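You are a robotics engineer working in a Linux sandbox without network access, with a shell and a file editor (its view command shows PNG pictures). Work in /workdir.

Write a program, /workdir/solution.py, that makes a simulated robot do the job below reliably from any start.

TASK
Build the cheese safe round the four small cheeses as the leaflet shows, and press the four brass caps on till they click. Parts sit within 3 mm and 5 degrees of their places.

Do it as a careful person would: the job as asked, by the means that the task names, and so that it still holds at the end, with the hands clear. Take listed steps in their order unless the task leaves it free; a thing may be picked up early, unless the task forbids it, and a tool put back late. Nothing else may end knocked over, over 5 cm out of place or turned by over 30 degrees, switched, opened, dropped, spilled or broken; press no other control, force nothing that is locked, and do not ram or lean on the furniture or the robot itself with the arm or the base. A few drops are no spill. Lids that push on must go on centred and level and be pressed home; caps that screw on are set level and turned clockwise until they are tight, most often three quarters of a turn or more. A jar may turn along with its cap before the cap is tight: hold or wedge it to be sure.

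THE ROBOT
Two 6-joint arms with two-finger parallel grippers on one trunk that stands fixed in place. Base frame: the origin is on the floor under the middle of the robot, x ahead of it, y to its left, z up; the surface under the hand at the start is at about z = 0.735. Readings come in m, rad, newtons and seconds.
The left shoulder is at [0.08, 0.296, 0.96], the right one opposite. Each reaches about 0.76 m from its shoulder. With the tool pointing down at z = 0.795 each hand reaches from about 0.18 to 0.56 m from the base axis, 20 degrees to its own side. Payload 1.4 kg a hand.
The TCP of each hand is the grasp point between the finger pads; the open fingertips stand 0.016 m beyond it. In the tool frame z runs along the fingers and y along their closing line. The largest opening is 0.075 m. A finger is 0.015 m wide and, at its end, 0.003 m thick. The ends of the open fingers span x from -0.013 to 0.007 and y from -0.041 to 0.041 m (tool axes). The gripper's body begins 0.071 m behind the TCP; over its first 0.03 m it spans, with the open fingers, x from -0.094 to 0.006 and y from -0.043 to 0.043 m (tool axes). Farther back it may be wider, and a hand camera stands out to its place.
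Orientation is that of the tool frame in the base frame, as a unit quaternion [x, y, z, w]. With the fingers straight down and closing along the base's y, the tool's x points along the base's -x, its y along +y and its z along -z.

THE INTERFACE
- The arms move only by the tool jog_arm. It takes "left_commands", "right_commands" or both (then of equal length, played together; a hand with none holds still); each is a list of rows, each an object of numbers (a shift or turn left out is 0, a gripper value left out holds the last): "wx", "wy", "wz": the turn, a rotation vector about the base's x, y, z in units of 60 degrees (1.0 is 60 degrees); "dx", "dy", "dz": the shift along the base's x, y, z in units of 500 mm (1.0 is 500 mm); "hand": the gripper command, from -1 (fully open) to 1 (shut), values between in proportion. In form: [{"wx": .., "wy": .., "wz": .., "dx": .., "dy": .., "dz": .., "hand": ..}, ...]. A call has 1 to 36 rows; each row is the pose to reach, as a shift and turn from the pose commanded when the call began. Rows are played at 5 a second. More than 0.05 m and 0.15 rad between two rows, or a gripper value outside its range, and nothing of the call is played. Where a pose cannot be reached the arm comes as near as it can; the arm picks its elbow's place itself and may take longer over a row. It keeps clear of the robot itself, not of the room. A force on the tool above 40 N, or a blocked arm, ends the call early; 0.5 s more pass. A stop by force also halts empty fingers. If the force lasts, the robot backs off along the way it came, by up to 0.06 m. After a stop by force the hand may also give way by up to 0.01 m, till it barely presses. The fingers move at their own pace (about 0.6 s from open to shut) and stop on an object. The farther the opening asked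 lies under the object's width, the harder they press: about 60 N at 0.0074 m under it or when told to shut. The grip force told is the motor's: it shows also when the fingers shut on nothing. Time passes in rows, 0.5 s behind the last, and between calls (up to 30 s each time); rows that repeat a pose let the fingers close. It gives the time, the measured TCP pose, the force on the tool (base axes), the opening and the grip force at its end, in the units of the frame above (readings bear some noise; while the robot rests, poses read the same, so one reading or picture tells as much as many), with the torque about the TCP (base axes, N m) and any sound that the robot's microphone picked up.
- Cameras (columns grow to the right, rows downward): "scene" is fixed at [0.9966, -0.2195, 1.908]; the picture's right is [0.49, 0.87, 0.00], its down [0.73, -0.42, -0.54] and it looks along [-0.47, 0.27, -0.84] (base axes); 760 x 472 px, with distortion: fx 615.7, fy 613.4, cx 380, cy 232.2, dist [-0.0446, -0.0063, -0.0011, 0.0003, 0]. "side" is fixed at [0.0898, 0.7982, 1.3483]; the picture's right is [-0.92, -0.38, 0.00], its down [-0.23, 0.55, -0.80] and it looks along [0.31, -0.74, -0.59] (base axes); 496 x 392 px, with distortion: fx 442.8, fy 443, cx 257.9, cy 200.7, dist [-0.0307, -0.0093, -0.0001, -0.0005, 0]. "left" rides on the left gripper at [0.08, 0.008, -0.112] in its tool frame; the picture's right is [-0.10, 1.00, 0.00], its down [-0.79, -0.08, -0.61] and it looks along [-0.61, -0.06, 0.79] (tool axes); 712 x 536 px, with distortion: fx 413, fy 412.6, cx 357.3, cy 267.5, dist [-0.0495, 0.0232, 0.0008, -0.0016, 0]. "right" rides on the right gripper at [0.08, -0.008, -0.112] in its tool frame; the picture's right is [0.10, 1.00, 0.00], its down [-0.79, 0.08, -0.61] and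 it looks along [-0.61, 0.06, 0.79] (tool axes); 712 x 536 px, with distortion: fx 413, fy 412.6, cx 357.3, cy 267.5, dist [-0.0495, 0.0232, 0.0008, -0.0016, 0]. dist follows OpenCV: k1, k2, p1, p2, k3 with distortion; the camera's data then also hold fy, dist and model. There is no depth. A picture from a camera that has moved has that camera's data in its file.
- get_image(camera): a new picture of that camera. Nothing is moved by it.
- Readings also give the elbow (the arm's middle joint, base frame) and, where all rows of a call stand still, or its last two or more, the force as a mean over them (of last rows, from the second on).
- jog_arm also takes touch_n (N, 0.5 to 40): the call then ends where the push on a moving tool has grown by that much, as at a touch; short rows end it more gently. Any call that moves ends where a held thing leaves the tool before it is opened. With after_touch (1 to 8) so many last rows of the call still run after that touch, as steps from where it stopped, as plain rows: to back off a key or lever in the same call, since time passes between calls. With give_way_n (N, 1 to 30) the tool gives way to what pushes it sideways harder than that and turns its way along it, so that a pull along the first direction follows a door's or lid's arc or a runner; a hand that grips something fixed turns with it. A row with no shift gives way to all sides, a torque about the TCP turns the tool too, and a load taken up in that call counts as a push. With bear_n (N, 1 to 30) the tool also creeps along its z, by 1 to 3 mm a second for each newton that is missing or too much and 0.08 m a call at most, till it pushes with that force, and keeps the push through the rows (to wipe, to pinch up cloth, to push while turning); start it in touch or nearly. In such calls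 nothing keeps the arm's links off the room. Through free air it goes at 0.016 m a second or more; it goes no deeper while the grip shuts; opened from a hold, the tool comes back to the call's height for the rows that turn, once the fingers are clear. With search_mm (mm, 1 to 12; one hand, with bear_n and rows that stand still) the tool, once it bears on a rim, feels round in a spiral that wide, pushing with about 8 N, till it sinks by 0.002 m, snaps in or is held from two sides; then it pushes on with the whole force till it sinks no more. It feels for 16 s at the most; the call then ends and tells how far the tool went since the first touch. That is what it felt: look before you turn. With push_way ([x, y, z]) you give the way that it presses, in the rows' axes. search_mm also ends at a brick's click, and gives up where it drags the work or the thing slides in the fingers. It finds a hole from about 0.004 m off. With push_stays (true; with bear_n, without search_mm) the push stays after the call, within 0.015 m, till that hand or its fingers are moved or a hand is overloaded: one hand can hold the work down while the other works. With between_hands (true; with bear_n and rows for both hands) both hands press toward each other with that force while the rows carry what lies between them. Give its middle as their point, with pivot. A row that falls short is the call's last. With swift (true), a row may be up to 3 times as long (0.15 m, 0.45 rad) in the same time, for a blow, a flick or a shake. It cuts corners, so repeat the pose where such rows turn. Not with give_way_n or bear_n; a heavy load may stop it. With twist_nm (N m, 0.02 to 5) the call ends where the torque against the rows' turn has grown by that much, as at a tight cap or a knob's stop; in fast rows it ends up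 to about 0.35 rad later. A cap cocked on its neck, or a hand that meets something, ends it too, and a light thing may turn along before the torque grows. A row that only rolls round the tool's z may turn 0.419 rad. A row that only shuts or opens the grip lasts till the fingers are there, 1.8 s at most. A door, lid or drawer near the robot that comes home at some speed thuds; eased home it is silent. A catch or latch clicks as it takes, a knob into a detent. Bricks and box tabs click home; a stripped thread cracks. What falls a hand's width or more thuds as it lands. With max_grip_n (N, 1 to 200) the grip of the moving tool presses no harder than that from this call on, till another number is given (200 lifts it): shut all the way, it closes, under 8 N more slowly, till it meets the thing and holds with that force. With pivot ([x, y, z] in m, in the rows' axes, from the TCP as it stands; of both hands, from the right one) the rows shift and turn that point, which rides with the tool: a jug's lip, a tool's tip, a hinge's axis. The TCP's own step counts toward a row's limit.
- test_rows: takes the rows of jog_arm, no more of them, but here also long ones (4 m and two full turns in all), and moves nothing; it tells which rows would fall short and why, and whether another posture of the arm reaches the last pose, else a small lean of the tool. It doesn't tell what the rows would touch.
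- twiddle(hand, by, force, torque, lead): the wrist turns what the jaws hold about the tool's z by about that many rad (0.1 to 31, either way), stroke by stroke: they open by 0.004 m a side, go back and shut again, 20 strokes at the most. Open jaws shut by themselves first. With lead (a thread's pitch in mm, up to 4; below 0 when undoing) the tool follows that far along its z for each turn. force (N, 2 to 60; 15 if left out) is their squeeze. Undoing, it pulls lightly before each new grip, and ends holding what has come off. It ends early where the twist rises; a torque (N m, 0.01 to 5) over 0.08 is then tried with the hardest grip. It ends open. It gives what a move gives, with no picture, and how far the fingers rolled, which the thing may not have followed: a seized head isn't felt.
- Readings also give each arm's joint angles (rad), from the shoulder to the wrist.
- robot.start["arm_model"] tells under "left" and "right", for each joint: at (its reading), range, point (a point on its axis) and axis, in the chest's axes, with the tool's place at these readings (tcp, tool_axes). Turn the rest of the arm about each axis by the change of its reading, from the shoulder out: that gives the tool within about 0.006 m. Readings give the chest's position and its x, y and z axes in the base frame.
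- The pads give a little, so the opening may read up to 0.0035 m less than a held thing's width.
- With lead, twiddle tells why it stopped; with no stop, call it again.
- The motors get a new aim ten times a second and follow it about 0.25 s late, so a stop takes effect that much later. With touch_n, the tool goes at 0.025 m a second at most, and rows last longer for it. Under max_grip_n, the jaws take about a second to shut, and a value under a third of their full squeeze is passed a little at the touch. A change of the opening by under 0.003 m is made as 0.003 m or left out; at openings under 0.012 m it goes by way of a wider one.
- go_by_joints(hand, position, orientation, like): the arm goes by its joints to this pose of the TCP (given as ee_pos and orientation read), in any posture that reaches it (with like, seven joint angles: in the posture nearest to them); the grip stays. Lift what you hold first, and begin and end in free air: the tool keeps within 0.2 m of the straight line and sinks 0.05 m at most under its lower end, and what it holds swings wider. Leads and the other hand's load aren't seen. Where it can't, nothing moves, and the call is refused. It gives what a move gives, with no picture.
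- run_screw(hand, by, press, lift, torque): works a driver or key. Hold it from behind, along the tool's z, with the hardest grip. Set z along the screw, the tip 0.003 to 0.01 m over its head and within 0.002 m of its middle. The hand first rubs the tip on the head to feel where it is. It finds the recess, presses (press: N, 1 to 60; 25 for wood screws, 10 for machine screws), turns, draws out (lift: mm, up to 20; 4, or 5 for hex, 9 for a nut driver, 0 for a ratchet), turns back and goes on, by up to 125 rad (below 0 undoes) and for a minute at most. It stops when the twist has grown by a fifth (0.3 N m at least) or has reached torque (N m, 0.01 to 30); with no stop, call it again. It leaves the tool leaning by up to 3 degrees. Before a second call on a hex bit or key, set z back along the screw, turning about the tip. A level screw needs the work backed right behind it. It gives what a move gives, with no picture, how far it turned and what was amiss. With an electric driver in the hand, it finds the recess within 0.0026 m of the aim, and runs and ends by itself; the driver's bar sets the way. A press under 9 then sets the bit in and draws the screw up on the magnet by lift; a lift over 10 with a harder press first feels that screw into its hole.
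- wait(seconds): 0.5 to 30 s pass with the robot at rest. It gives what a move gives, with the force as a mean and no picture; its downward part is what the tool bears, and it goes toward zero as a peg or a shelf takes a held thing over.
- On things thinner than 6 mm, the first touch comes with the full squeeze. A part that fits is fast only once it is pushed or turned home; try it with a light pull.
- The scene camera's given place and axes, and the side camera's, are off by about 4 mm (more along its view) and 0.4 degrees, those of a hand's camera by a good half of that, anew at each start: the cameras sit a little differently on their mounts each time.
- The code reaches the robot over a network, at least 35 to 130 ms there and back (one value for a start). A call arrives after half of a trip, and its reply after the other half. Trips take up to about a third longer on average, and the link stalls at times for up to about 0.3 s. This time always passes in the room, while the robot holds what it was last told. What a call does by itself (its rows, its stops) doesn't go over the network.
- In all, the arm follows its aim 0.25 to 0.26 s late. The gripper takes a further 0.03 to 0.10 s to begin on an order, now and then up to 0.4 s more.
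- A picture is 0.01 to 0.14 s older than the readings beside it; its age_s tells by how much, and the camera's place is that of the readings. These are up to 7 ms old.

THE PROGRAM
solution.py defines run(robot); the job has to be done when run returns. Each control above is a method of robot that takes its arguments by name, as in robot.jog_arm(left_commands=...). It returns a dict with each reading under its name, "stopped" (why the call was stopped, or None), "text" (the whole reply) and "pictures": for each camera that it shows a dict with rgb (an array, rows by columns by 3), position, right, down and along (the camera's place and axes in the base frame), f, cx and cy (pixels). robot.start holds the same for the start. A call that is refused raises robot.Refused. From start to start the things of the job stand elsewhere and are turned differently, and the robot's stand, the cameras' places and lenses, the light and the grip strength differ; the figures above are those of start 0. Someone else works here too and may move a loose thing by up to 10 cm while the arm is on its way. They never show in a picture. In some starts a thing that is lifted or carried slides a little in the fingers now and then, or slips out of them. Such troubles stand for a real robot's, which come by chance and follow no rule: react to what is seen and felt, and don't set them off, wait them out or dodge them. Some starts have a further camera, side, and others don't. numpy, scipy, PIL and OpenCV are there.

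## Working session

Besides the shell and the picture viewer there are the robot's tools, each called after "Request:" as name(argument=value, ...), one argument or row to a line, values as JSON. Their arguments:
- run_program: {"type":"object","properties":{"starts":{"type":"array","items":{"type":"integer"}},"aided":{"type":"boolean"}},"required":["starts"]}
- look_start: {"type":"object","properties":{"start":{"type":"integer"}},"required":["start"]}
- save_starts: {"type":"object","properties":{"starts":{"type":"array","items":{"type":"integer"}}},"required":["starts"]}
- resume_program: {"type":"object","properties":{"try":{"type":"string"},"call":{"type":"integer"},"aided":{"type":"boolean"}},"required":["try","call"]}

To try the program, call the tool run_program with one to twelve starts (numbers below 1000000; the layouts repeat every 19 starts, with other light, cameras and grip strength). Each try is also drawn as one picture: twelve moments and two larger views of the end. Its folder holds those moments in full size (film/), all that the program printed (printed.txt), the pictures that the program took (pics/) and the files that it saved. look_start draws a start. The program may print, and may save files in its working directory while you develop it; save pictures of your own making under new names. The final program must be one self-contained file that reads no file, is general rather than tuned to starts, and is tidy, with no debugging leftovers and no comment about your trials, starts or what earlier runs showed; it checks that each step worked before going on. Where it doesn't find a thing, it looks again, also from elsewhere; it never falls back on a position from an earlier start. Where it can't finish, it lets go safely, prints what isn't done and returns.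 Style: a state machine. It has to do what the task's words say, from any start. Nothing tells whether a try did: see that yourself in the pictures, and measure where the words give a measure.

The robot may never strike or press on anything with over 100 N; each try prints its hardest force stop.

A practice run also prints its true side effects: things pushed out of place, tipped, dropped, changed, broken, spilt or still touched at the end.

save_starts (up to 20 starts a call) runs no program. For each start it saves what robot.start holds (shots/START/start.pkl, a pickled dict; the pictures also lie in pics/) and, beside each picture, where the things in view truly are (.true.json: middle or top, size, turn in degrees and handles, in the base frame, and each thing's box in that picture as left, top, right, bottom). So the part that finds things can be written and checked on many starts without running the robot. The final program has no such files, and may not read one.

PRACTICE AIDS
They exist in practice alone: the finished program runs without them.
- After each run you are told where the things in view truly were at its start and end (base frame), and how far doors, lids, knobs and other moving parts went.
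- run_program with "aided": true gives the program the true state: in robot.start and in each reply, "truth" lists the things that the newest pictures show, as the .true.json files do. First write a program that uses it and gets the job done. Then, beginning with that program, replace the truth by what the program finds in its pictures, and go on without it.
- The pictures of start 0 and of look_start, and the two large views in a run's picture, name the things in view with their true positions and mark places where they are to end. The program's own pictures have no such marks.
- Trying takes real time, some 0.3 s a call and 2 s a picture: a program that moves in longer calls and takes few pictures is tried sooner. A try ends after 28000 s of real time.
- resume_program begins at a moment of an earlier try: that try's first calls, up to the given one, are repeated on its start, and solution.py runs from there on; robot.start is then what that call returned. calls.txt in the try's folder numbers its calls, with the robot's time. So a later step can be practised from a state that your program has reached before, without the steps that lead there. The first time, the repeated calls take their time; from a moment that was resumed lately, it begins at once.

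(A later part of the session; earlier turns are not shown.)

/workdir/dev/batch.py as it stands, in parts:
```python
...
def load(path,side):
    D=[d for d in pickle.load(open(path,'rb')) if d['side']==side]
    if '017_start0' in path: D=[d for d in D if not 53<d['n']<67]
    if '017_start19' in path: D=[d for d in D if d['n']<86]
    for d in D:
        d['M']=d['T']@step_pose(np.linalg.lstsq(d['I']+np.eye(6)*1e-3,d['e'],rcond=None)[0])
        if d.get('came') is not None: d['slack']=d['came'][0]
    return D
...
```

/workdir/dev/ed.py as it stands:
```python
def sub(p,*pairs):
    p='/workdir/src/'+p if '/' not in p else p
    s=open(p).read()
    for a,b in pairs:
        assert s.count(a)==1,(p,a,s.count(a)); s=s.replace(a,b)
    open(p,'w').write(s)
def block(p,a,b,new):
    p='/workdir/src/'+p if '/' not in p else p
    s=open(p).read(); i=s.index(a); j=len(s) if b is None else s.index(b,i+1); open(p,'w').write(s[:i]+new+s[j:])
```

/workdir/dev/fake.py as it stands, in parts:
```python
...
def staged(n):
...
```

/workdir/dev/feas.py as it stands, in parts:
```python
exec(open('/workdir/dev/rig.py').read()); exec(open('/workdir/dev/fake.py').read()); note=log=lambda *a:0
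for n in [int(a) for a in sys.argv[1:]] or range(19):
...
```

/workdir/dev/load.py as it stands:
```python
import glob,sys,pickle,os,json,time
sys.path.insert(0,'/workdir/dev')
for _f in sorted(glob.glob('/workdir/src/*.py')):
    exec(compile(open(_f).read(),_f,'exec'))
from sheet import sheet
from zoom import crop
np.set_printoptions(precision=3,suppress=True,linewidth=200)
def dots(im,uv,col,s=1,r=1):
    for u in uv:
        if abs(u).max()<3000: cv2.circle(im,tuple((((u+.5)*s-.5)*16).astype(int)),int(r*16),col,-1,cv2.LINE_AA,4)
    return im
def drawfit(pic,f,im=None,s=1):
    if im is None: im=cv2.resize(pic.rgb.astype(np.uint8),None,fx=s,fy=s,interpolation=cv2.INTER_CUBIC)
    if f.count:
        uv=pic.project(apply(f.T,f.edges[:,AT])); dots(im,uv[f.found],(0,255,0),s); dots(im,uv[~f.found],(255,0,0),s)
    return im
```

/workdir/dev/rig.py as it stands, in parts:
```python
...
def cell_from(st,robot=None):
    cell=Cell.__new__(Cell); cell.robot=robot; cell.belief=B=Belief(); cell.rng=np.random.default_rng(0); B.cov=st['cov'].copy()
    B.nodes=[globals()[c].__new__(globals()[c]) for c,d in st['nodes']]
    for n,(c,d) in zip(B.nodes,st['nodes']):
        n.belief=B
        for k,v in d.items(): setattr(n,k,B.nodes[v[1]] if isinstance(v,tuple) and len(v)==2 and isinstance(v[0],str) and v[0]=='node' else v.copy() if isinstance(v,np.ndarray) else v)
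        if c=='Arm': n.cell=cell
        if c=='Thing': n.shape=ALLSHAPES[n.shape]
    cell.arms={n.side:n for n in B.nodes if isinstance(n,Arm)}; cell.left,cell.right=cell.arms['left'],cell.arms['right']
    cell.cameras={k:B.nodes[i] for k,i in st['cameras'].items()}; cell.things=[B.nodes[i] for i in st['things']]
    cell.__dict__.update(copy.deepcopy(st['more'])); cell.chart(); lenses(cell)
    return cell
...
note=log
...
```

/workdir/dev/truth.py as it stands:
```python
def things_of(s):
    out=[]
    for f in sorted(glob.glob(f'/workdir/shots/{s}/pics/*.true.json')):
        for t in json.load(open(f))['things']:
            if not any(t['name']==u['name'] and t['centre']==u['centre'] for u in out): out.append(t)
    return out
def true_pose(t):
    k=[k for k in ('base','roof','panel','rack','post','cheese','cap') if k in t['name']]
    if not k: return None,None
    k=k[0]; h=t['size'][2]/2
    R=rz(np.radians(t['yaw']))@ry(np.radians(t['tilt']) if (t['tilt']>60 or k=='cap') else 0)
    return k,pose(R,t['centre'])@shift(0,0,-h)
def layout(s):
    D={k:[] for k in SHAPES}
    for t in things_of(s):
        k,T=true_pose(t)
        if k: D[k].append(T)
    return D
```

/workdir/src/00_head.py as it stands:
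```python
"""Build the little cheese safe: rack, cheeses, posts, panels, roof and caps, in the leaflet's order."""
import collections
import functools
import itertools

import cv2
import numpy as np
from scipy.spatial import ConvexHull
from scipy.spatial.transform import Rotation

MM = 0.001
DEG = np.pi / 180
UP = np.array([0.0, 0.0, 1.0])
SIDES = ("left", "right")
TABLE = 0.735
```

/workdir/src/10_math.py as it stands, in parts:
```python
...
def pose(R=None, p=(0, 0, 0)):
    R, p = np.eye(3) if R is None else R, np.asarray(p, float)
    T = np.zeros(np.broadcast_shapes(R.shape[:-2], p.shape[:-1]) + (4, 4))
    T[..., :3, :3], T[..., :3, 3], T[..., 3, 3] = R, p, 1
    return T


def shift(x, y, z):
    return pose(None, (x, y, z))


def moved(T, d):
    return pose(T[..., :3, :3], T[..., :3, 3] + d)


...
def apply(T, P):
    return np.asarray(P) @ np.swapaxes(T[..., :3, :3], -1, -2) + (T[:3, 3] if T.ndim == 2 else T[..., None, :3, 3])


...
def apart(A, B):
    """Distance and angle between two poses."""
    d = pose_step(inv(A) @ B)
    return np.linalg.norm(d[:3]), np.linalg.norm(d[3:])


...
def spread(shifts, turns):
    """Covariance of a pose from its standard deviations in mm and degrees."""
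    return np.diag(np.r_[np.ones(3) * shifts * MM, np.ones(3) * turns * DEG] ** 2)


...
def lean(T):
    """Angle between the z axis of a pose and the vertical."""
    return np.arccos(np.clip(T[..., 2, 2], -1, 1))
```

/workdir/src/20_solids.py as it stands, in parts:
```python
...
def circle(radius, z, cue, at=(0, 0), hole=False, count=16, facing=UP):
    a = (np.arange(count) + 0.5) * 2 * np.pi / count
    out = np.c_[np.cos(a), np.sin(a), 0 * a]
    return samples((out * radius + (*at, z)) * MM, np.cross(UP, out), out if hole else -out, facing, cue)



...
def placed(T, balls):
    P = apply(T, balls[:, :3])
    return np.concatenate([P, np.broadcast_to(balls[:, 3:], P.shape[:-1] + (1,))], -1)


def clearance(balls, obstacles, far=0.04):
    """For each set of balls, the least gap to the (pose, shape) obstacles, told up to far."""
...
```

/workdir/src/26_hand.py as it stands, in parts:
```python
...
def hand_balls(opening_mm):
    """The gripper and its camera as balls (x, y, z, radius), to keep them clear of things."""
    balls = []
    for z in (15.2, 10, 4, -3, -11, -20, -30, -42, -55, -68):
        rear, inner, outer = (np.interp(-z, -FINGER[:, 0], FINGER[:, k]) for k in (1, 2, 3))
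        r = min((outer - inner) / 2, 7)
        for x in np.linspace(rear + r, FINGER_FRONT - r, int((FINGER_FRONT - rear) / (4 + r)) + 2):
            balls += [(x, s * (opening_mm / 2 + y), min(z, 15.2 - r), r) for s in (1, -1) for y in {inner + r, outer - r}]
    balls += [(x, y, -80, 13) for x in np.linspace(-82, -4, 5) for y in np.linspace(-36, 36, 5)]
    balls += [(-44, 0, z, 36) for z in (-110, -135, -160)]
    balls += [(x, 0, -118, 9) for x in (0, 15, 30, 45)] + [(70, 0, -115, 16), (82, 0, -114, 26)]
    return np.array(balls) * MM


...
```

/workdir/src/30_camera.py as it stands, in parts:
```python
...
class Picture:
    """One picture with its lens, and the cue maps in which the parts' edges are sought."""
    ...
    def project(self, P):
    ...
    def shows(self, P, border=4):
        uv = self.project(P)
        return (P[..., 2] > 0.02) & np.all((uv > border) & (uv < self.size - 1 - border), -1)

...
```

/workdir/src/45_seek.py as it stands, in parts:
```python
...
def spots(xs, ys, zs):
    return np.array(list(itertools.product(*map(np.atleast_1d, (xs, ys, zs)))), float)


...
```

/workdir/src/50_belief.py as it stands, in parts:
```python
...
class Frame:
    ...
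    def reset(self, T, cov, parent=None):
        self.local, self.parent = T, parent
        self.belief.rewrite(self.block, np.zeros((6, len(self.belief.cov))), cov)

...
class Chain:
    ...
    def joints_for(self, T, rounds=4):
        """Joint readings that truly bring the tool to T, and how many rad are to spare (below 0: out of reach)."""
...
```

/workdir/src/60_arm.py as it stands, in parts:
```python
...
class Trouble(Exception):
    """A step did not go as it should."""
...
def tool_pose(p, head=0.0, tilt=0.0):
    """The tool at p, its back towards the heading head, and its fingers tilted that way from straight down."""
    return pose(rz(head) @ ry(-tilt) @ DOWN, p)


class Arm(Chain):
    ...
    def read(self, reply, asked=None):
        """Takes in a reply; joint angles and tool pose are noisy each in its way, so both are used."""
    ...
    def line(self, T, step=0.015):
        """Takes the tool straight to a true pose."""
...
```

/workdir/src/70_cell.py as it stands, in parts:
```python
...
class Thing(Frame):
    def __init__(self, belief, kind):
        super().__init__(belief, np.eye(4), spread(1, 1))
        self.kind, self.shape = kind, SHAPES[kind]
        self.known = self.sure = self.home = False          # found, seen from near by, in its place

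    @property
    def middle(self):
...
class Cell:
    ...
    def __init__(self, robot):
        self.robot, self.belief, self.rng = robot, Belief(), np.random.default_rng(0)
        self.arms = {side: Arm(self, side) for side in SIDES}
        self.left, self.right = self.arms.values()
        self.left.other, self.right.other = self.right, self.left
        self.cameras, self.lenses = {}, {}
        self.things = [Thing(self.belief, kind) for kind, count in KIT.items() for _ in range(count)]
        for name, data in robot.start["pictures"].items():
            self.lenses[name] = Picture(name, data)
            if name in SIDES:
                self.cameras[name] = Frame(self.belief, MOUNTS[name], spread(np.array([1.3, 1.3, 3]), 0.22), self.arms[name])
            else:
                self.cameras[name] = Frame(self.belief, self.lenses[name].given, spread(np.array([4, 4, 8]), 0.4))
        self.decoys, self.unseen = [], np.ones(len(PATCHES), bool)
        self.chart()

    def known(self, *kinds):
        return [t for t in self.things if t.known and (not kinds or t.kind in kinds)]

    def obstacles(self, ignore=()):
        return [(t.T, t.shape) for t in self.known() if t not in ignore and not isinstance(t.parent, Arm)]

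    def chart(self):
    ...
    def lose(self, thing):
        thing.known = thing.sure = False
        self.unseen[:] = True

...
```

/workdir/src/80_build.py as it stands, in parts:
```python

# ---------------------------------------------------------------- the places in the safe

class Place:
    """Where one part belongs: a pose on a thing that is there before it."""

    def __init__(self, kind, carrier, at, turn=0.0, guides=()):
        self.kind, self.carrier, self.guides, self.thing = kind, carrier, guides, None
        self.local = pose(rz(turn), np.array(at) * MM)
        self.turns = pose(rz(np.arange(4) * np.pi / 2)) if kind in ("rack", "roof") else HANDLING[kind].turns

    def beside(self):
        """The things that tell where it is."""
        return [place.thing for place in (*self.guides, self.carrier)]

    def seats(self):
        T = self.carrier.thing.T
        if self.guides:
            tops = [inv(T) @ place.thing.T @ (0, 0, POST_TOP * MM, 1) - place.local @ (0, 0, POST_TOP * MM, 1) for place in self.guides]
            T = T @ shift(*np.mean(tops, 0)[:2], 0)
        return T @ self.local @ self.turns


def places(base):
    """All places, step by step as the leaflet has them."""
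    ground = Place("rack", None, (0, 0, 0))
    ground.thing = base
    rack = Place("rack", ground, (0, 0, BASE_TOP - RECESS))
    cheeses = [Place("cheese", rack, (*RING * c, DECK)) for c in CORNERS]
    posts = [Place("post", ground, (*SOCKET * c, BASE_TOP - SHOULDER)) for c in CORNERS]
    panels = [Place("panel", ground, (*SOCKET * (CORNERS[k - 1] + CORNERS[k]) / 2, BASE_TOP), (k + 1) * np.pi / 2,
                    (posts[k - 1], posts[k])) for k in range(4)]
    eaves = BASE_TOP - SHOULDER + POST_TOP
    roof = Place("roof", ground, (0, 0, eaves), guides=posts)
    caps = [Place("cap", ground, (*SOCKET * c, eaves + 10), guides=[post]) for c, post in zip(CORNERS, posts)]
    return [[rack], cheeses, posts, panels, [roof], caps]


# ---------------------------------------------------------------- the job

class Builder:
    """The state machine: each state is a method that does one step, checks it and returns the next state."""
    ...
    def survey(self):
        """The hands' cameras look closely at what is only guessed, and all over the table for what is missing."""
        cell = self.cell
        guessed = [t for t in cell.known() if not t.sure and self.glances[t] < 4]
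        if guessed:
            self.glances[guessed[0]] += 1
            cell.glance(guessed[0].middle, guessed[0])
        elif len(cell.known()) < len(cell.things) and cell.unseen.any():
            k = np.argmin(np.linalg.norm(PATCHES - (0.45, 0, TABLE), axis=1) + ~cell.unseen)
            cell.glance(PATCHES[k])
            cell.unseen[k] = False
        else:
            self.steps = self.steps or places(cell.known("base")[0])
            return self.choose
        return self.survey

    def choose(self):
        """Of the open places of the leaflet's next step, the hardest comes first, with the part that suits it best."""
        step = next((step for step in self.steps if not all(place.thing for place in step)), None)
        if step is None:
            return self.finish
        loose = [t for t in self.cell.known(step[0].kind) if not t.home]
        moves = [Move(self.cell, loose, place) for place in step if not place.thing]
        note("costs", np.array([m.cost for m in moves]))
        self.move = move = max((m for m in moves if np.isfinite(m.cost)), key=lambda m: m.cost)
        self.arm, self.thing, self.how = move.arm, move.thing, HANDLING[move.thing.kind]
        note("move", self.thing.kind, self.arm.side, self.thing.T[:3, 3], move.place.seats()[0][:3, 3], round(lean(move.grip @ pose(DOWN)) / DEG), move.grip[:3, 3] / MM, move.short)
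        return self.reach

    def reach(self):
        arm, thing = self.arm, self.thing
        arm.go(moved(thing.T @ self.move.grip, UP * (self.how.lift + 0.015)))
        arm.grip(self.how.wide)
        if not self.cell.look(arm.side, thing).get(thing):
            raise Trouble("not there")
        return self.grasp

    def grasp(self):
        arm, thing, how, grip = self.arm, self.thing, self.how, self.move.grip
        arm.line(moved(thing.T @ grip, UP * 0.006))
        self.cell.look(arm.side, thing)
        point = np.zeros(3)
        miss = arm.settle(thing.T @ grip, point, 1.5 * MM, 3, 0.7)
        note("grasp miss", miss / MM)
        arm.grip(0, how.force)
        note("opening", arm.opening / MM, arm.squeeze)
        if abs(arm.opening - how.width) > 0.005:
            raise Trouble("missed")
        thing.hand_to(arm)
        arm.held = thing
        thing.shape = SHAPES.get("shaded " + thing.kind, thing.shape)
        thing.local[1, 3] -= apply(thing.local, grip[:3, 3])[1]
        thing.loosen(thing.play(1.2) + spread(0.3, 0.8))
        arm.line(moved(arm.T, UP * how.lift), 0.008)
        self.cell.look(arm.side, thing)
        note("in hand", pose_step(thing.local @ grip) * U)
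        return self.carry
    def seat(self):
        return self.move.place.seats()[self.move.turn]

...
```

View /workdir/v/a.png

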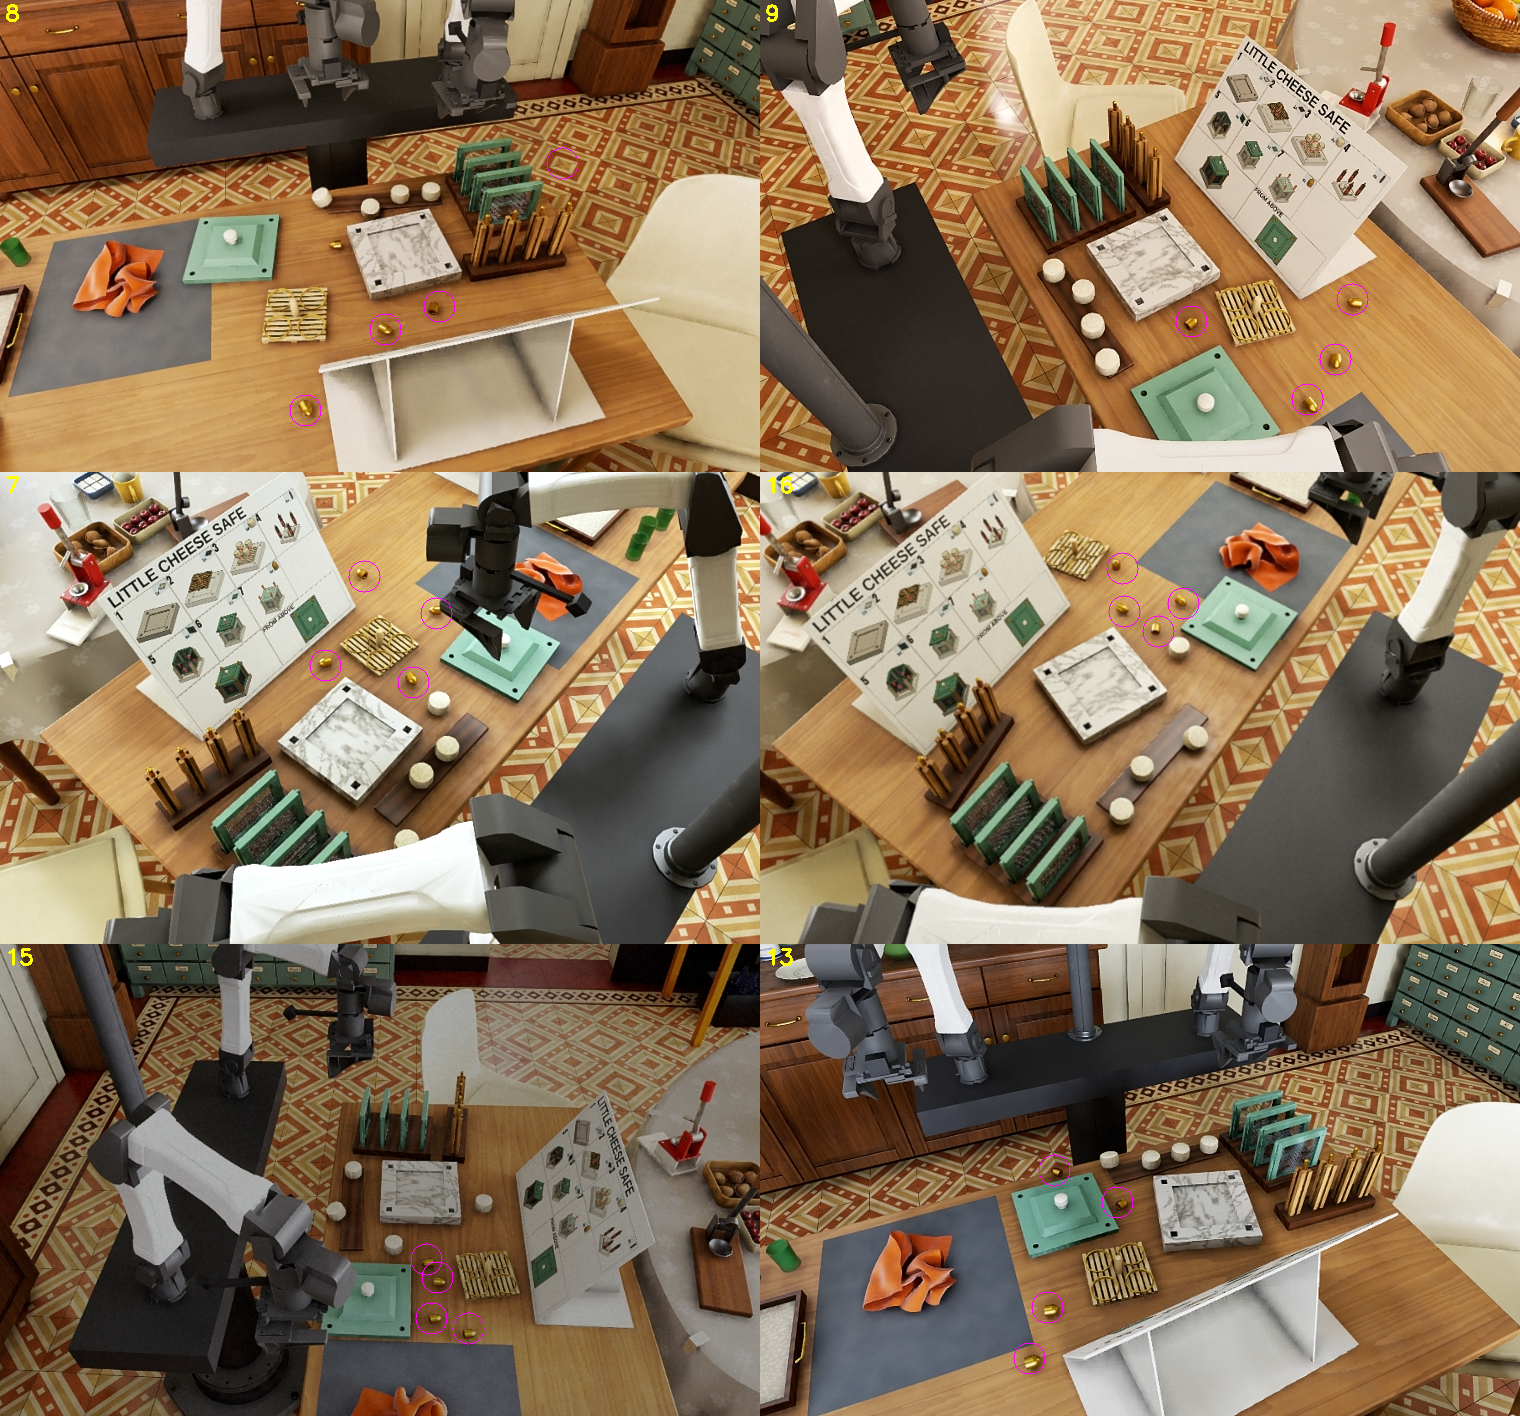

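```bash
cd /workdir; cat > dev/t3.py <<'EOF'
exec(open('/workdir/dev/rig.py').read()); note=log=lambda *a:0
C=[]
for f in sorted(glob.glob('runs/021*/s0*.pkl'))+sorted(glob.glob('runs/019*/s0*.pkl')):
    st=pickle.load(open(f,'rb'))
    if 'more' not in st:
        st['more']={}
        for c,d in st['nodes']:
            if c=='Thing': d['shape']=0; d['sure']=True
    cell=cell_from(st); d=dict(st['extra']['data']); d['rgb']=cv2.imdecode(d['rgb'],1); cam=st['extra']['cam']; pic=Picture(cam,d)
    for a in cell.arms.values():
        if a.side==cam: continue
        T=inv(cell.cameras[cam].T)@a.T; P=apply(T,np.array([.08,0,-.112]))
        if pic.shows(P,30): C.append((P[2],f,a.side,T,pic.rgb.astype(np.uint8),pic))
ims=[]
C.sort(key=lambda c:c[0]); last=[]
for z,f,s,T,rgb,pic in C:
    if any(apart(T,L)[1]<.3 for L in last): continue
    last.append(T); P=apply(T,np.array([.08,0,-.112])); u=pic.project(P); k=pic.focal[0]/z*.06; S=250/k
    M=np.array([[S,0,250-u[0]*S],[0,S,250-u[1]*S]]); im=cv2.warpAffine((255*(rgb/255)**.55).astype(np.uint8),M,(500,500),flags=cv2.INTER_CUBIC)
    for b in hand_balls(75)[-6:]:
        Q=apply(T,b[:3]); v=(pic.project(Q)-u)*S+250; cv2.circle(im,tuple(v.astype(int)),int(b[3]*pic.focal[0]/Q[2]*S),(0,255,0),1)
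    for i,c in enumerate([(255,0,0),(0,255,0),(0,0,255)]):
        v=(pic.project(apply(T,np.array([.08,0,-.112])+.02*np.eye(3)[i]))-u)*S+250; cv2.line(im,(250,250),tuple(v.astype(int)),c,1)
    cv2.putText(im,'%.2f'%z,(5,20),0,.7,(255,255,0),2); ims.append(im)
    if len(ims)==6: break
while len(ims)<6: ims.append(ims[0]*0)
cv2.imwrite('v/a.png',np.vstack([np.hstack(ims[:3]),np.hstack(ims[3:])])[:,:,::-1])
EOF
python3 dev/t3.py
```

```text
(no output)
```

View /workdir/v/a.png

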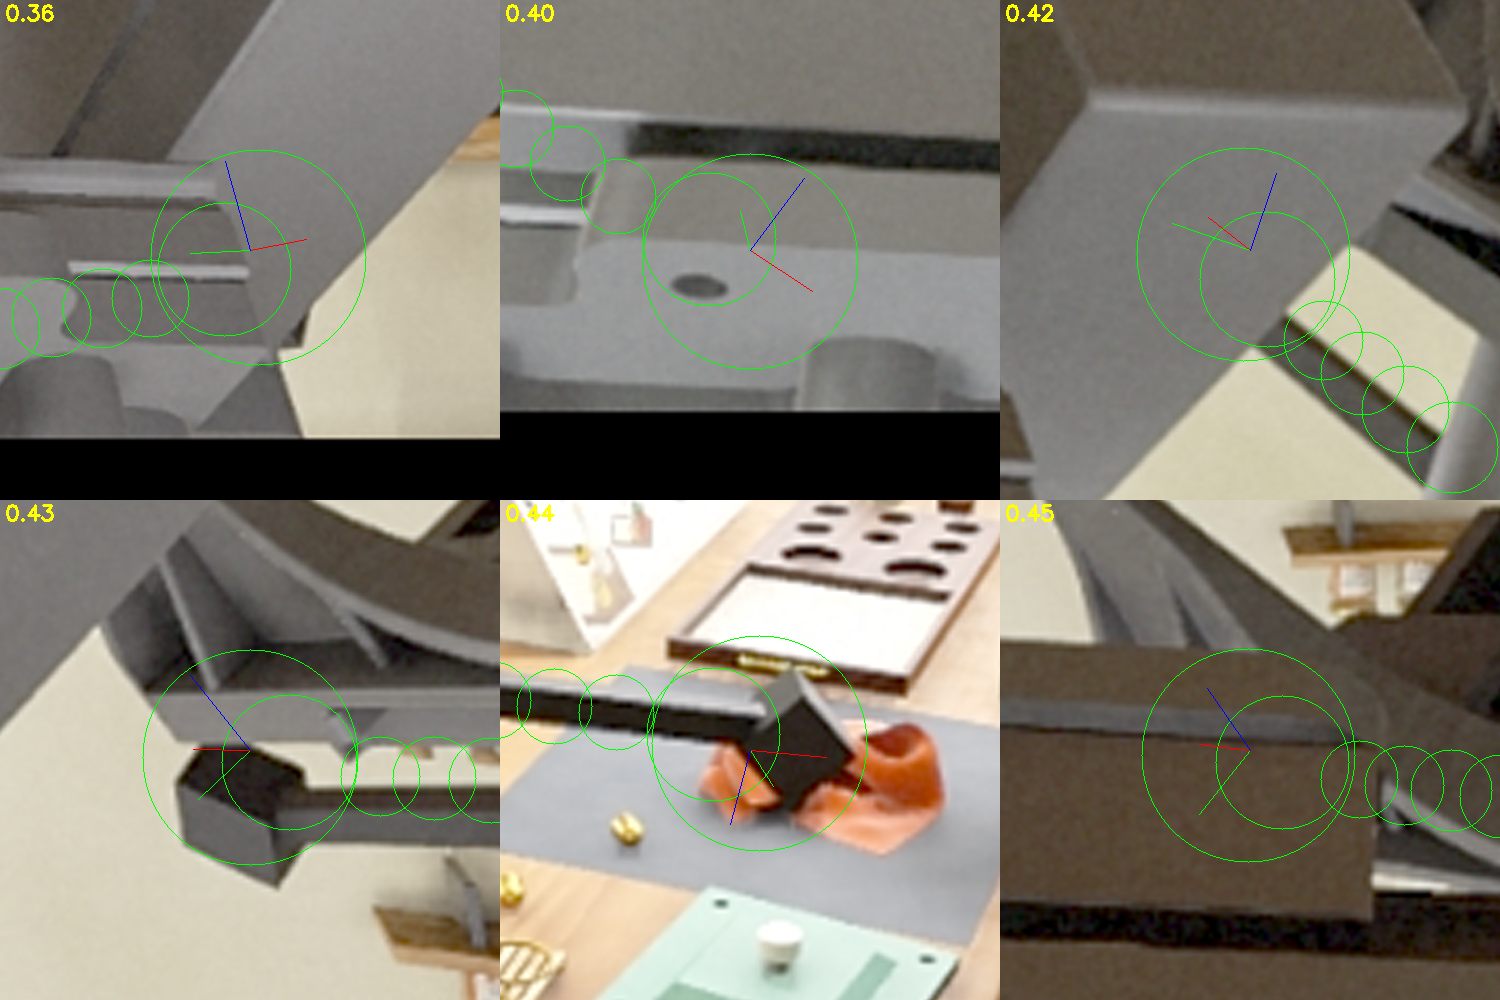

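```bash
cd /workdir; cat > /tmp/e.py <<'EOF'
exec(open('/workdir/dev/ed.py').read())
sub('26_hand.py',('''    balls += [(x, 0, -118, 9) for x in (0, 15, 30, 45)] + [(70, 0, -115, 16), (82, 0, -114, 26)]
''','''    balls += [(x, 0, -123, 10) for x in (0, 20, 40, 60)] + [(87, y, -122, 18) for y in (-9, 9)]
'''))
sub('00_head.py',('import functools','import contextlib\nimport functools'))
sub('70_cell.py',('''        return [(t.T, t.shape) for t in self.known() if t not in ignore and not isinstance(t.parent, Arm)]
''','''        gone = {place.kind for place in self.imagined}
        there = [t for t in self.known() if t not in ignore and t.kind not in gone and not isinstance(t.parent, Arm)]
        return [(t.T, t.shape) for t in there] + [(place.seats()[0], SHAPES[place.kind]) for place in self.imagined]

    @contextlib.contextmanager
    def when_filled(self, places):
        """Plans made meanwhile reckon with the safe as it will stand."""
        self.imagined = places
        try:
            yield
        finally:
            self.imagined = []
'''),('self.decoys, self.unseen = [], np.ones','self.imagined, self.decoys, self.unseen = [], [], np.ones'))
open('/workdir/src/75_plan.py','w').write('''

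# ---------------------------------------------------------------- the places in the safe

def about_z(count):
    return pose(rz(np.arange(count) * 2 * np.pi / count))


class Place:
    """Where one part belongs: a pose on a thing that is there before it."""

    def __init__(self, kind, carrier, at, turn=0.0, guides=()):
        self.kind, self.carrier, self.guides, self.thing = kind, carrier, guides, None
        self.local = pose(rz(turn), np.array(at) * MM)
        self.turns = about_z({"panel": 2, "cheese": 24, "cap": 24}.get(kind, 4))
        self.entry = {"rack": RECESS, "cheese": 3, "post": SHOULDER, "panel": POST_TOP - SHOULDER, "roof": 23, "cap": 13}[kind] * MM
        self.shorts = np.array({"panel": (0, 8, 16, 24, 32), "cap": (0, 5)}.get(kind, (0,))) * MM

    def beside(self):
        """The things that tell where it is."""
        return [place.thing for place in (*self.guides, self.carrier)]

    def seats(self):
        """The poses in which the part is right. It first meets the safe by entry above them, and may be let go by shorts above."""
        T = self.carrier.thing.T if self.carrier.thing else self.carrier.seats()[0]
        top = (0, 0, POST_TOP * MM, 1)
        leans = [inv(T) @ place.thing.T @ top - place.local @ top for place in self.guides if place.thing]
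        return T @ (shift(*np.mean(leans, 0)[:2], 0) if leans else np.eye(4)) @ self.local @ self.turns


class Station:
    """Free spots on the table, where a part is put down to be taken anew."""

    entry, shorts = 0.0, np.array([1, 4, 7]) * MM

    def __init__(self, poses):
        self.poses = poses

    def seats(self):
        return self.poses


def places(base):
    """All places, step by step as the leaflet has them."""
    ground = Place("rack", None, (0, 0, 0))
    ground.thing = base
    rack = Place("rack", ground, (0, 0, BASE_TOP - RECESS))
    cheeses = [Place("cheese", rack, (*RING * c, DECK)) for c in CORNERS]
    posts = [Place("post", ground, (*SOCKET * c, BASE_TOP - SHOULDER)) for c in CORNERS]
    panels = [Place("panel", ground, (*SOCKET * (CORNERS[k - 1] + CORNERS[k]) / 2, BASE_TOP), (k + 1) * np.pi / 2,
                    (posts[k - 1], posts[k])) for k in range(4)]
    eaves = BASE_TOP - SHOULDER + POST_TOP
    roof = Place("roof", ground, (0, 0, eaves), guides=posts)
    caps = [Place("cap", ground, (*SOCKET * c, eaves + 10), guides=[post]) for c, post in zip(CORNERS, posts)]
    return [[rack], cheeses, posts, panels, [roof], caps]


# ---------------------------------------------------------------- choosing a hand and a grip
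# A grip is the tool's pose in the axes of a part. Its hold is that pose once the jaws have squared the part.

LYING_CAP = pose(ry(np.pi / 2), (0, 0, 0.009))
HOVER = 0.028


class Handling:
    """How one kind of part is gripped; lengths come in mm."""

    def __init__(self, width, force, spare, lift, choices):
        self.width, self.force = width * MM, force
        self.wide, self.ajar = (width + 2 * spare) * MM, (width + 9) * MM       # the opening before and after the hold
        self.lift = lift * MM                                                   # straight up from where it stood
        self.grips, self.holds, self.costs = map(np.array, zip(*choices))


def upright_grips(turns, spots, tilts):
    for turn, (x, z, cost), tilt in itertools.product(about_z(turns), spots, tilts):
        grip = turn @ tool_pose((x * MM, 0, z * MM), 0, tilt * DEG)
        yield grip, grip, cost + (tilt / 45) ** 2


def lying_cap_grips(yaws, banks):
    """Across the cap or end to end, with the fingertips just off the table. The jaws may be askew to it, and banked."""
    tips = hand_balls(34)[hand_balls(34)[:, 2] > 0]
    for yaw, bank, tilt in itertools.product(yaws, banks, range(-40, 66, 5)):
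        square = 90 * round(yaw / 90)
        T = pose(rx(bank * DEG) @ ry(-tilt * DEG) @ DOWN, (0, 0, 0.009)) @ shift(0, 0, -0.009)
        low = placed(T, tips)
        T = moved(T, UP * max(0, 0.002 - (low[:, 2] - low[:, 3]).min()))
        held = T @ shift(0, apply(inv(T), (0, 0, 0.009))[1], 0)
        frames = [inv(LYING_CAP) @ pose(rz(a * DEG), (0.012 if square % 180 else 0.009, 0, 0)) for a in (yaw, square)]
        if bank == 0 or square % 180 == 0:
            yield frames[0] @ T, frames[1] @ held, (tilt / 60) ** 2 + (bank / 18) ** 2 + abs(yaw - square) / 20 + square % 180 / 90


HANDLING = {
    "rack": Handling(14, 60, 10, 35, upright_grips(24, [(0, 38, 0), (0, 43, 0.4)], range(-20, 66, 7))),
    "cheese": Handling(40.5, 2, 8, 35, upright_grips(24, [(0, 24, 0)], range(-30, 55, 7))),
    "post": Handling(22, 60, 9, 40, upright_grips(4, [(0, 105, 0), (0, 90, 0), (0, 72, 0.1), (0, 55, 0.4)], range(-20, 81, 10))),
    "panel": Handling(12, 60, 10, 35, upright_grips(2, [(x, 107, abs(x) / 30) for x in range(-40, 41, 20)], range(-30, 81, 10))),
    "roof": Handling(26, 60, 10, 35, upright_grips(24, [(0, 41, 0)], range(-20, 51, 10))),
    "cap": Handling(18, 60, 8, 35, upright_grips(24, [(0, 19, 0)], range(-20, 51, 10))),
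    "lying cap": Handling(18, 60, 8, 35, lying_cap_grips((0, 180), (-12, 0, 12))),
    "far cap": Handling(18, 60, 9, 35, lying_cap_grips([a + b for a in range(0, 360, 90) for b in (-20, 0, 20)], range(-36, 37, 12))),
}


def handling(kind, T, roughly=False):
    """How to grip a part that lies at T; roughly, if it only has to get to another spot on the table."""
    if kind == "cap" and lean(T) > 1:
        return HANDLING["far cap" if roughly else "lying cap"]
    return HANDLING[kind]


def awkwardness(arm, T, opening, ignore=(), need=1.5 * MM):
    """For tool poses: nought if easy, more near the joints' limits and near things, infinite if impossible."""
    q, spare = arm.joints_for(T, 2)
    cost, ok = np.full(len(T), np.inf), spare > 0.05
    if ok.any():
        gap = arm.room(q[ok], opening, False, (arm.other, *ignore), 0.025)
        tight = (np.clip(0.01 - gap, 0, 1) / 0.007) ** 2 + (0.025 - gap) * 15
        cost[ok] = np.where(gap > need, tight, np.inf) + (np.clip(0.35 - spare[ok], 0, 1) / 0.2) ** 2 + 0.1 * q[ok, 4] ** 2
    return cost


def along(arm, T, heights, opening, ignore=(), cost=0.0):
    """The mean awkwardness at these heights above tool poses, added to a cost."""
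    flat, cost = T.reshape(-1, 4, 4), (np.zeros(T.shape[:-2]) + cost).ravel()
    for height in heights:
        ok = np.isfinite(cost)
        if ok.any():
            cost[ok] += awkwardness(arm, moved(flat[ok], UP * height), opening, ignore) / len(heights)
    return cost.reshape(T.shape[:-2])


def cost_to_take(arm, thing, how, T, ks=slice(None)):
    """For a part at each of the poses T, the cost of taking it with each grip."""
    return along(arm, T[..., None, :, :] @ how.grips[ks], (0, how.lift + 0.015), how.wide, [thing], how.costs[ks])


def cost_to_put(arm, thing, how, place, ks, bias=0.0):
    """For each grip: the cost of the easiest seat, which one that is, and how far above it the hand lets go."""
    seats = place.seats()
    T, tilt = seats[:, None] @ how.holds[ks], lean(seats[0] @ how.holds[ks] @ pose(DOWN))
    above = along(arm, T, (place.entry + HOVER, max(place.entry, place.shorts[-1])), how.ajar, [thing], bias + 0.3 * tilt ** 2)
    cost = np.vstack([along(arm, T, [short], how.ajar, [thing], above) + short / 0.016 for short in place.shorts])
    best = cost.argmin(0)
    return cost.min(0), best % len(seats), place.shorts[best // len(seats)]


def easiest(cost, count):
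    return np.argsort(cost)[:min(count, np.isfinite(cost).sum())]


class Move:
    """The easiest way to take one of some things to a place."""

    def __init__(self, cell, things, place, bias=0.0):
        self.cost, self.place = np.inf, place
        for thing, arm in itertools.product(things, cell.arms.values()):
            how = handling(thing.kind, thing.T, isinstance(place, Station))
            take = cost_to_take(arm, thing, how, thing.T)
            ks = easiest(take, 100)
            if len(ks):
                put, turns, shorts = cost_to_put(arm, thing, how, place, ks, bias)
                k = np.argmin(take[ks] + put)
                if take[ks[k]] + put[k] < self.cost:
                    self.cost, self.thing, self.arm, self.how = take[ks[k]] + put[k], thing, arm, how
                    self.grip, self.hold, self.turn, self.short = how.grips[ks[k]], how.holds[ks[k]], turns[k], shorts[k]


def can_take(cell, thing):
    how = handling(thing.kind, thing.T, True)
    return min(cost_to_take(arm, thing, how, thing.T).min() for arm in cell.arms.values()) < 6


def detour(cell, thing, goals, before, yard):
    """The move to a free spot in the yard from which a thing gets best to a goal, once the places before are filled."""
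    rest, yaws = (LYING_CAP, 18) if thing.kind == "cap" and lean(thing.T) > 1 else (np.eye(4), 1)
    middle = apply(rest, thing.shape.middle) * (1, 1, 0)
    room = clearance(np.c_[yard + UP * 0.005, 0 * yard[:, 0]][:, None], cell.obstacles([thing]), 0.2)
    free = yard[room > thing.shape.radius + 0.017]
    if not len(free):
        return Move(cell, [], None)
    free = free[cell.rng.permutation(len(free))[:40]]
    poses = (pose(None, free)[:, None] @ about_z(yaws) @ moved(rest, -middle)).reshape(-1, 4, 4)
    how, onward = handling(thing.kind, rest), np.full(len(poses), np.inf)
    with cell.when_filled(before):
        for arm in cell.arms.values():
            put = np.min([cost_to_put(arm, thing, how, goal, slice(None))[0] for goal in goals], 0)
            ks = easiest(put + how.costs, 14)
            if len(ks):
                onward = np.minimum(onward, (cost_to_take(arm, thing, how, poses, ks) + put[ks]).min(1))
    best = easiest(onward, 60)
    return Move(cell, [thing] if len(best) else [], Station(poses[best]), onward[best, None])
''')
block('80_build.py','\n\n# ---------------------------------------------------------------- the places','# ---------------------------------------------------------------- the job','\n\n')
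block('80_build.py','    def choose(self)','    def reach(self)','''    def choose(self):
        """Picks the next move of the leaflet's next step."""
        at = next((k for k, step in enumerate(self.steps) if not all(place.thing for place in step)), None)
        if at is None:
            return self.finish
        self.move = move = self.early_move(at) or self.next_move(at)
        self.arm, self.thing, self.how = move.arm, move.thing, move.how
        note("move", self.thing.kind, self.arm.side, round(move.cost, 1), self.thing.T[:3, 3], self.seat()[:3, 3], type(move.place).__name__,
             "tilt", round(lean(self.thing.T @ move.grip @ pose(DOWN)) / DEG), round(lean(self.seat() @ move.hold @ pose(DOWN)) / DEG), move.grip[:3, 3] / MM, move.short)
        return self.reach

    def loose(self, kind):
        return [t for t in self.cell.known(kind) if not t.home]

    def early_move(self, at):
        """A part that the growing safe would put out of reach is fetched before."""
        for k in range(at + 1, len(self.steps)):
            before = sum(self.steps[:k], [])
            for thing in self.loose(self.steps[k][0].kind):
                if thing.kind in ("cheese", "cap") and not thing.handy:
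                    with self.cell.when_filled(before):
                        thing.handy = can_take(self.cell, thing)
                    move = None if thing.handy else detour(self.cell, thing, self.steps[k], before, self.yard)
                    if move and np.isfinite(move.cost):
                        return move
        return None

    def next_move(self, at):
        """Of the open places the hardest comes first, with the part that suits it best.
        Where no part can go straight there, one goes by way of another place or of a spot on the table."""
        cell, step, kind = self.cell, self.steps[at], self.steps[at][0].kind
        moves = [Move(cell, self.loose(kind), place) for place in step if not place.thing]
        if kind in ("post", "panel"):
            set_ = [place.thing for place in step if place.thing]
            moves = [m if np.isfinite(m.cost) else Move(cell, set_, m.place) for m in moves]
        good = [m for m in moves if np.isfinite(m.cost)]
        if good:
            return max(good, key=lambda m: (m.thing.home, m.cost))
        for thing in self.loose(kind) if kind not in ("post", "panel") else ():
            move = detour(cell, thing, [m.place for m in moves], [], self.yard)
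            if np.isfinite(move.cost):
                return move
        raise Trouble("no way to put a " + kind)

''')
sub('80_build.py',('''            self.steps = self.steps or places(cell.known("base")[0])
''','''            if not self.steps:
                self.steps, self.yard = places(cell.known("base")[0]), yard(cell.known("roof", "rack"))
'''))
sub('75_plan.py',('''def places(base):''','''def yard(things):
    """Spots on the bare table: under and between things that lie on it."""
    feet = np.vstack([apply(t.T, (t.shape.high - 0.015) * np.c_[CORNERS, np.zeros(4)]) for t in things])
    sides, grid = ConvexHull(feet[:, :2]).equations, spots(np.arange(0.24, 0.7, 0.02), np.arange(-0.5, 0.5, 0.02), TABLE)
    return grid[(grid[:, :2] @ sides[:, :2].T + sides[:, 2]).max(1) < 0]


def places(base):'''))
sub('70_cell.py',('''        self.known = self.sure = self.home = False          # found, seen from near by, in its place
''','''        self.known = self.sure = self.home = False          # found, seen from near by, in its place
        self.handy = False                                  # will be within reach when its turn comes
'''),('''        thing.known = thing.sure = False
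''','''        thing.known = thing.sure = thing.handy = False
'''))
sub('/workdir/dev/rig.py',("cell.__dict__.update(copy.deepcopy(st['more']));","cell.__dict__.update(copy.deepcopy(st['more'])); cell.imagined=[];"),("if c=='Thing': n.shape=","if c=='Thing': n.handy=d.get('handy',False); n.shape="))
EOF
python3 /tmp/e.py
cat > dev/feas.py <<'EOF'
exec(open('/workdir/dev/rig.py').read()); exec(open('/workdir/dev/fake.py').read()); note=log=lambda *a:0
for n in [int(a) for a in sys.argv[1:]] or range(19):
    cell,F=staged(n); b=Builder(cell); b.steps=places(cell.known('base')[0]); b.yard=yard(cell.known('roof','rack')); out=[]; t0=time.time(); last=None
    for t in cell.known('cap'):
        if t.middle[1]>.45: t.known=False
    for _ in range(30):
        try:
            if b.choose()==b.finish: break
        except Trouble as e:
            k=str(e).split()[-1]
            if not b.loose(k): break
            th=b.loose(k)[0]; pl=next(p for s in b.steps for p in s if not p.thing); out.append('XX(%s %.2f,%.2f)'%(k,*th.middle[:2])); th.reset(pl.seats()[0],spread(1,1)); th.home=True; pl.thing=th; continue
        m=b.move; th=m.thing; st=isinstance(m.place,Station)
        if th.kind!=last: out.append('| '+th.kind); last=th.kind
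        tl=lambda T:round(lean(T@pose(DOWN))/DEG)
        out.append('%s%s%.1f%s'%('>' if st else '^' if th.home else '',m.arm.side[0],m.cost,'s%d'%(m.short/MM) if m.short and not st else '')+('(%d,%d)'%(tl(th.T@m.grip),tl(b.seat()@m.hold)) if th.kind=='cap' or m.cost>3 else ''))
        for s in b.steps:
            for p in s:
                if p.thing is th: p.thing=None
        th.reset(b.seat(),spread(1,1))
        if not st: th.home=True; m.place.thing=th
    print(n,' '.join(out),'%.0fs'%(time.time()-t0),flush=True)
EOF
cat > dev/feas.sh <<'EOF'
export OMP_NUM_THREADS=1; cd /workdir; python3 dev/feas.py 0 1 2 3 4 5 6 7 8 9 > /tmp/a.txt 2>&1 & python3 dev/feas.py 10 11 12 13 14 15 16 17 18 > /tmp/b.txt 2>&1; wait; cat /tmp/a.txt /tmp/b.txt
EOF
bash dev/feas.sh
```

```text
0 | rack l0.6 | cheese l0.5 l0.5 l0.5 l0.5 | post l0.5 l0.2 l0.1 l0.2 | panel l2.0 l0.6 l0.4 l0.2 | roof l0.1 | cap r2.4s5(10,80) r3.0s5(12,90) >l5.8(5,5) l2.3s5(10,80) >r5.6(40,40) r2.3s5(5,85) 34s
1 | rack r0.1 | cheese r0.5 l0.5 l0.5 r0.5 | post l0.7 l0.2 l0.2 l0.1 | panel l2.7 l0.7 l0.5 l0.3 | roof l0.5 | cap >l6.6(37,37) r4.8s5(23,70) >r5.8(40,40) r2.4s5(15,75) >r4.4(25,25) r2.3s5(10,80) >r5.9(45,45) r2.3s5(10,80) 49s
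2 | cap >l4.2(25,25) | rack r0.6 | cheese l0.6 l0.5 l0.6 l1.7 | post l0.9 l0.2 l0.6 l0.3 | panel l4.1(60,60) l0.7 l0.6 l0.3 | roof r0.9 | cap l2.3s5(10,80) r2.3s5(10,80) r2.3s5(5,85) 28s
3 | cap >r7.5(46,46) | rack r0.4 | cheese l0.7 l0.5 l0.5 l0.5 | post l1.3 l0.6 l0.9 l0.7 | panel r4.7s16(70,70) l1.2 l0.6 l0.6 | roof r0.6 | cap l2.8s5(50,40) r2.3s5(10,80) r2.4s5(5,85) >r4.0(15,15) r2.3s5(5,85) 29s
4 | rack l0.6 | cap >l4.5(19,19) | cheese l0.5 l0.5 l0.5 l0.5 | post l0.6 l0.1 l0.5 l0.3 | panel r4.5s16(70,70) l0.8 l0.6 l0.2 | roof l0.2 | cap r2.3s5(10,80) r2.3s5(5,85) r2.3s5(5,85) >r4.5(35,35) l2.4s5(10,80) 32s
5 | rack r0.5 | cheese l0.7 l0.7 l0.5 l0.5 | post l1.3 l0.5 l0.6 l0.2 | panel r2.5 r2.9s8 l0.6 l0.6 | roof r1.0 | cap r6.9s5(13,85) r2.8s5(16,80) >r4.3(30,30) r2.3s5(5,85) >r6.3(50,50) r2.3s5(5,85) 28s
6 | rack r0.4 | cheese l0.8 l0.5 l0.8 l1.6 | post l1.3 l0.6 l0.6 l0.2 | panel r4.6s16(70,70) l1.1 l0.7 l0.5 | roof r1.0 | cap r8.9s5(13,85) r4.8s5(13,95) >r4.3(30,30) r2.3s5(10,80) >r5.4(51,51) r2.3s5(5,85) 19s
7 | rack r0.6 | cheese l0.6 l0.5 l0.6 l0.5 | post l0.9 l0.9 l0.9 l0.7 | panel l4.6(60,60) l0.7 l0.8 l0.3 | roof l1.0 | cap l4.1s5(51,40) r5.1s5(32,60) r3.6s5(51,40) >r5.5(50,50) l2.8s5(16,80) 25s
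8 | cap >l5.4(35,35) | rack r0.5 | cheese l0.7 l0.6 l0.5 l0.5 | post l1.3 l0.6 l0.6 l0.2 | panel r9.0s32(80,80) l1.3 l0.6 l0.6 | roof r0.9 | cap r5.6s5(16,80) >r5.8(51,51) r2.3s5(10,80) XX(cap 0.78,-0.17) 51s
9 | cap >r9.7(54,54) | rack r0.8 | cheese l0.6 l0.5 l0.5 l0.6 | post l0.9 l0.2 l0.6 l0.3 | panel r6.5s8(80,80) l0.8 l0.7 l0.3 | roof l0.5 | cap l2.6s5(30,60) r2.3s5(10,80) r2.3s5(0,90) >r5.4(35,35) r2.2s5(0,90) 29s
10 | rack r0.1 | cheese r0.4 l0.5 l0.5 l0.5 | post l0.8 l0.3 l0.1 l0.1 | panel r1.8 l0.6 l0.6 l0.3 | roof r0.3 | cap r3.1s5(45,45) >r4.6(19,19) r5.1s5(23,70) >r4.6(23,23) r2.4s5(15,75) 38s
11 | rack r0.6 | cap >l6.0(41,41) >l5.6(35,35) | cheese l0.6 l0.5 l0.5 l0.5 | post l0.9 l1.9 l0.9 l0.7 | panel r4.9s8(70,70) l0.7 l0.7 l0.3 | roof l0.5 | cap r2.3s5(10,80) r2.3s5(5,85) r2.4s5(0,90) >r4.1(20,20) l2.3s5(10,80) 36s
12 | rack r0.2 | cheese l0.5 l0.5 l0.6 r0.6 | post l0.9 l0.5 l0.3 l0.2 | panel l2.2 l0.7 l0.4 l0.3 | roof r0.5 | cap r6.5s5(5,95) >l4.5(16,16) l2.8s5(16,80) >r5.9(37,37) r2.3s5(15,75) >r4.0(15,15) r2.3s5(10,80) 36s
13 | rack r0.8 | cheese l1.0 l1.0 l0.6 l0.6 | post l1.8 l1.2 l0.9 l0.5 | panel r4.6s16(70,70) r3.2(60,60) l1.0 l1.3 | roof l1.0 | cap l2.9s5(13,85) r5.3s5(37,55) >r5.3(30,30) r2.3s5(5,85) >r5.9(50,50) r2.3s5(5,85) 20s
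14 | rack r0.6 | cheese l0.4 l0.5 l0.5 l1.0 | post l0.6 l0.2 l0.5 l0.2 | panel l3.1s8(30,30) l0.5 l0.3 l0.2 | roof l0.3 | cap l4.0s5(35,55) l6.9s5(20,70) >r4.2(20,20) r2.3s5(5,85) 32s
15 | rack r0.8 | cheese l0.9 l0.8 l1.0 XX(cheese 0.67,0.04) | post l1.8 l0.9 l0.9 ^l0.5 l0.6 | panel r7.7s8(80,80) l1.6 l1.2 l1.5 | roof r1.0 | cap l4.5s5(51,40) r2.3s5(10,80) r2.3s5(5,85) >r4.1(20,20) r2.3s5(5,85) 18s
16 | rack r3.2(57,57) | cheese r0.9 r0.5 r0.5 r0.6 | post l2.3 l1.8 l0.8 l0.5 | panel r1.9 r1.9 r3.2s8(60,60) l1.1 | roof r0.5 | cap r5.8s5(23,70) r3.1s5(45,45) r2.7s5(45,45) r2.7s5(50,40) 19s
17 | rack r0.2 | cheese l0.5 l0.5 l0.8 l1.1 | post l0.9 l0.2 l0.6 l0.1 | panel r3.0s8(60,60) l0.6 l0.5 l0.3 | roof r0.5 | cap r2.3s5(10,80) r3.1s5(40,50) r3.2s5(40,50) >r4.9(32,32) l2.4s5(15,75) 18s
18 | rack r0.4 | cheese l0.7 l0.5 l0.5 r0.7 | post l1.4 l0.6 l1.0 l0.6 | panel l5.6(60,60) r1.7 l0.6 l0.6 | roof r0.5 | cap l3.0s5(13,85) r5.5s5(50,40) >r4.2(25,25) r2.3s5(10,80) >r6.0(50,50) r2.3s5(5,85) 26s
```

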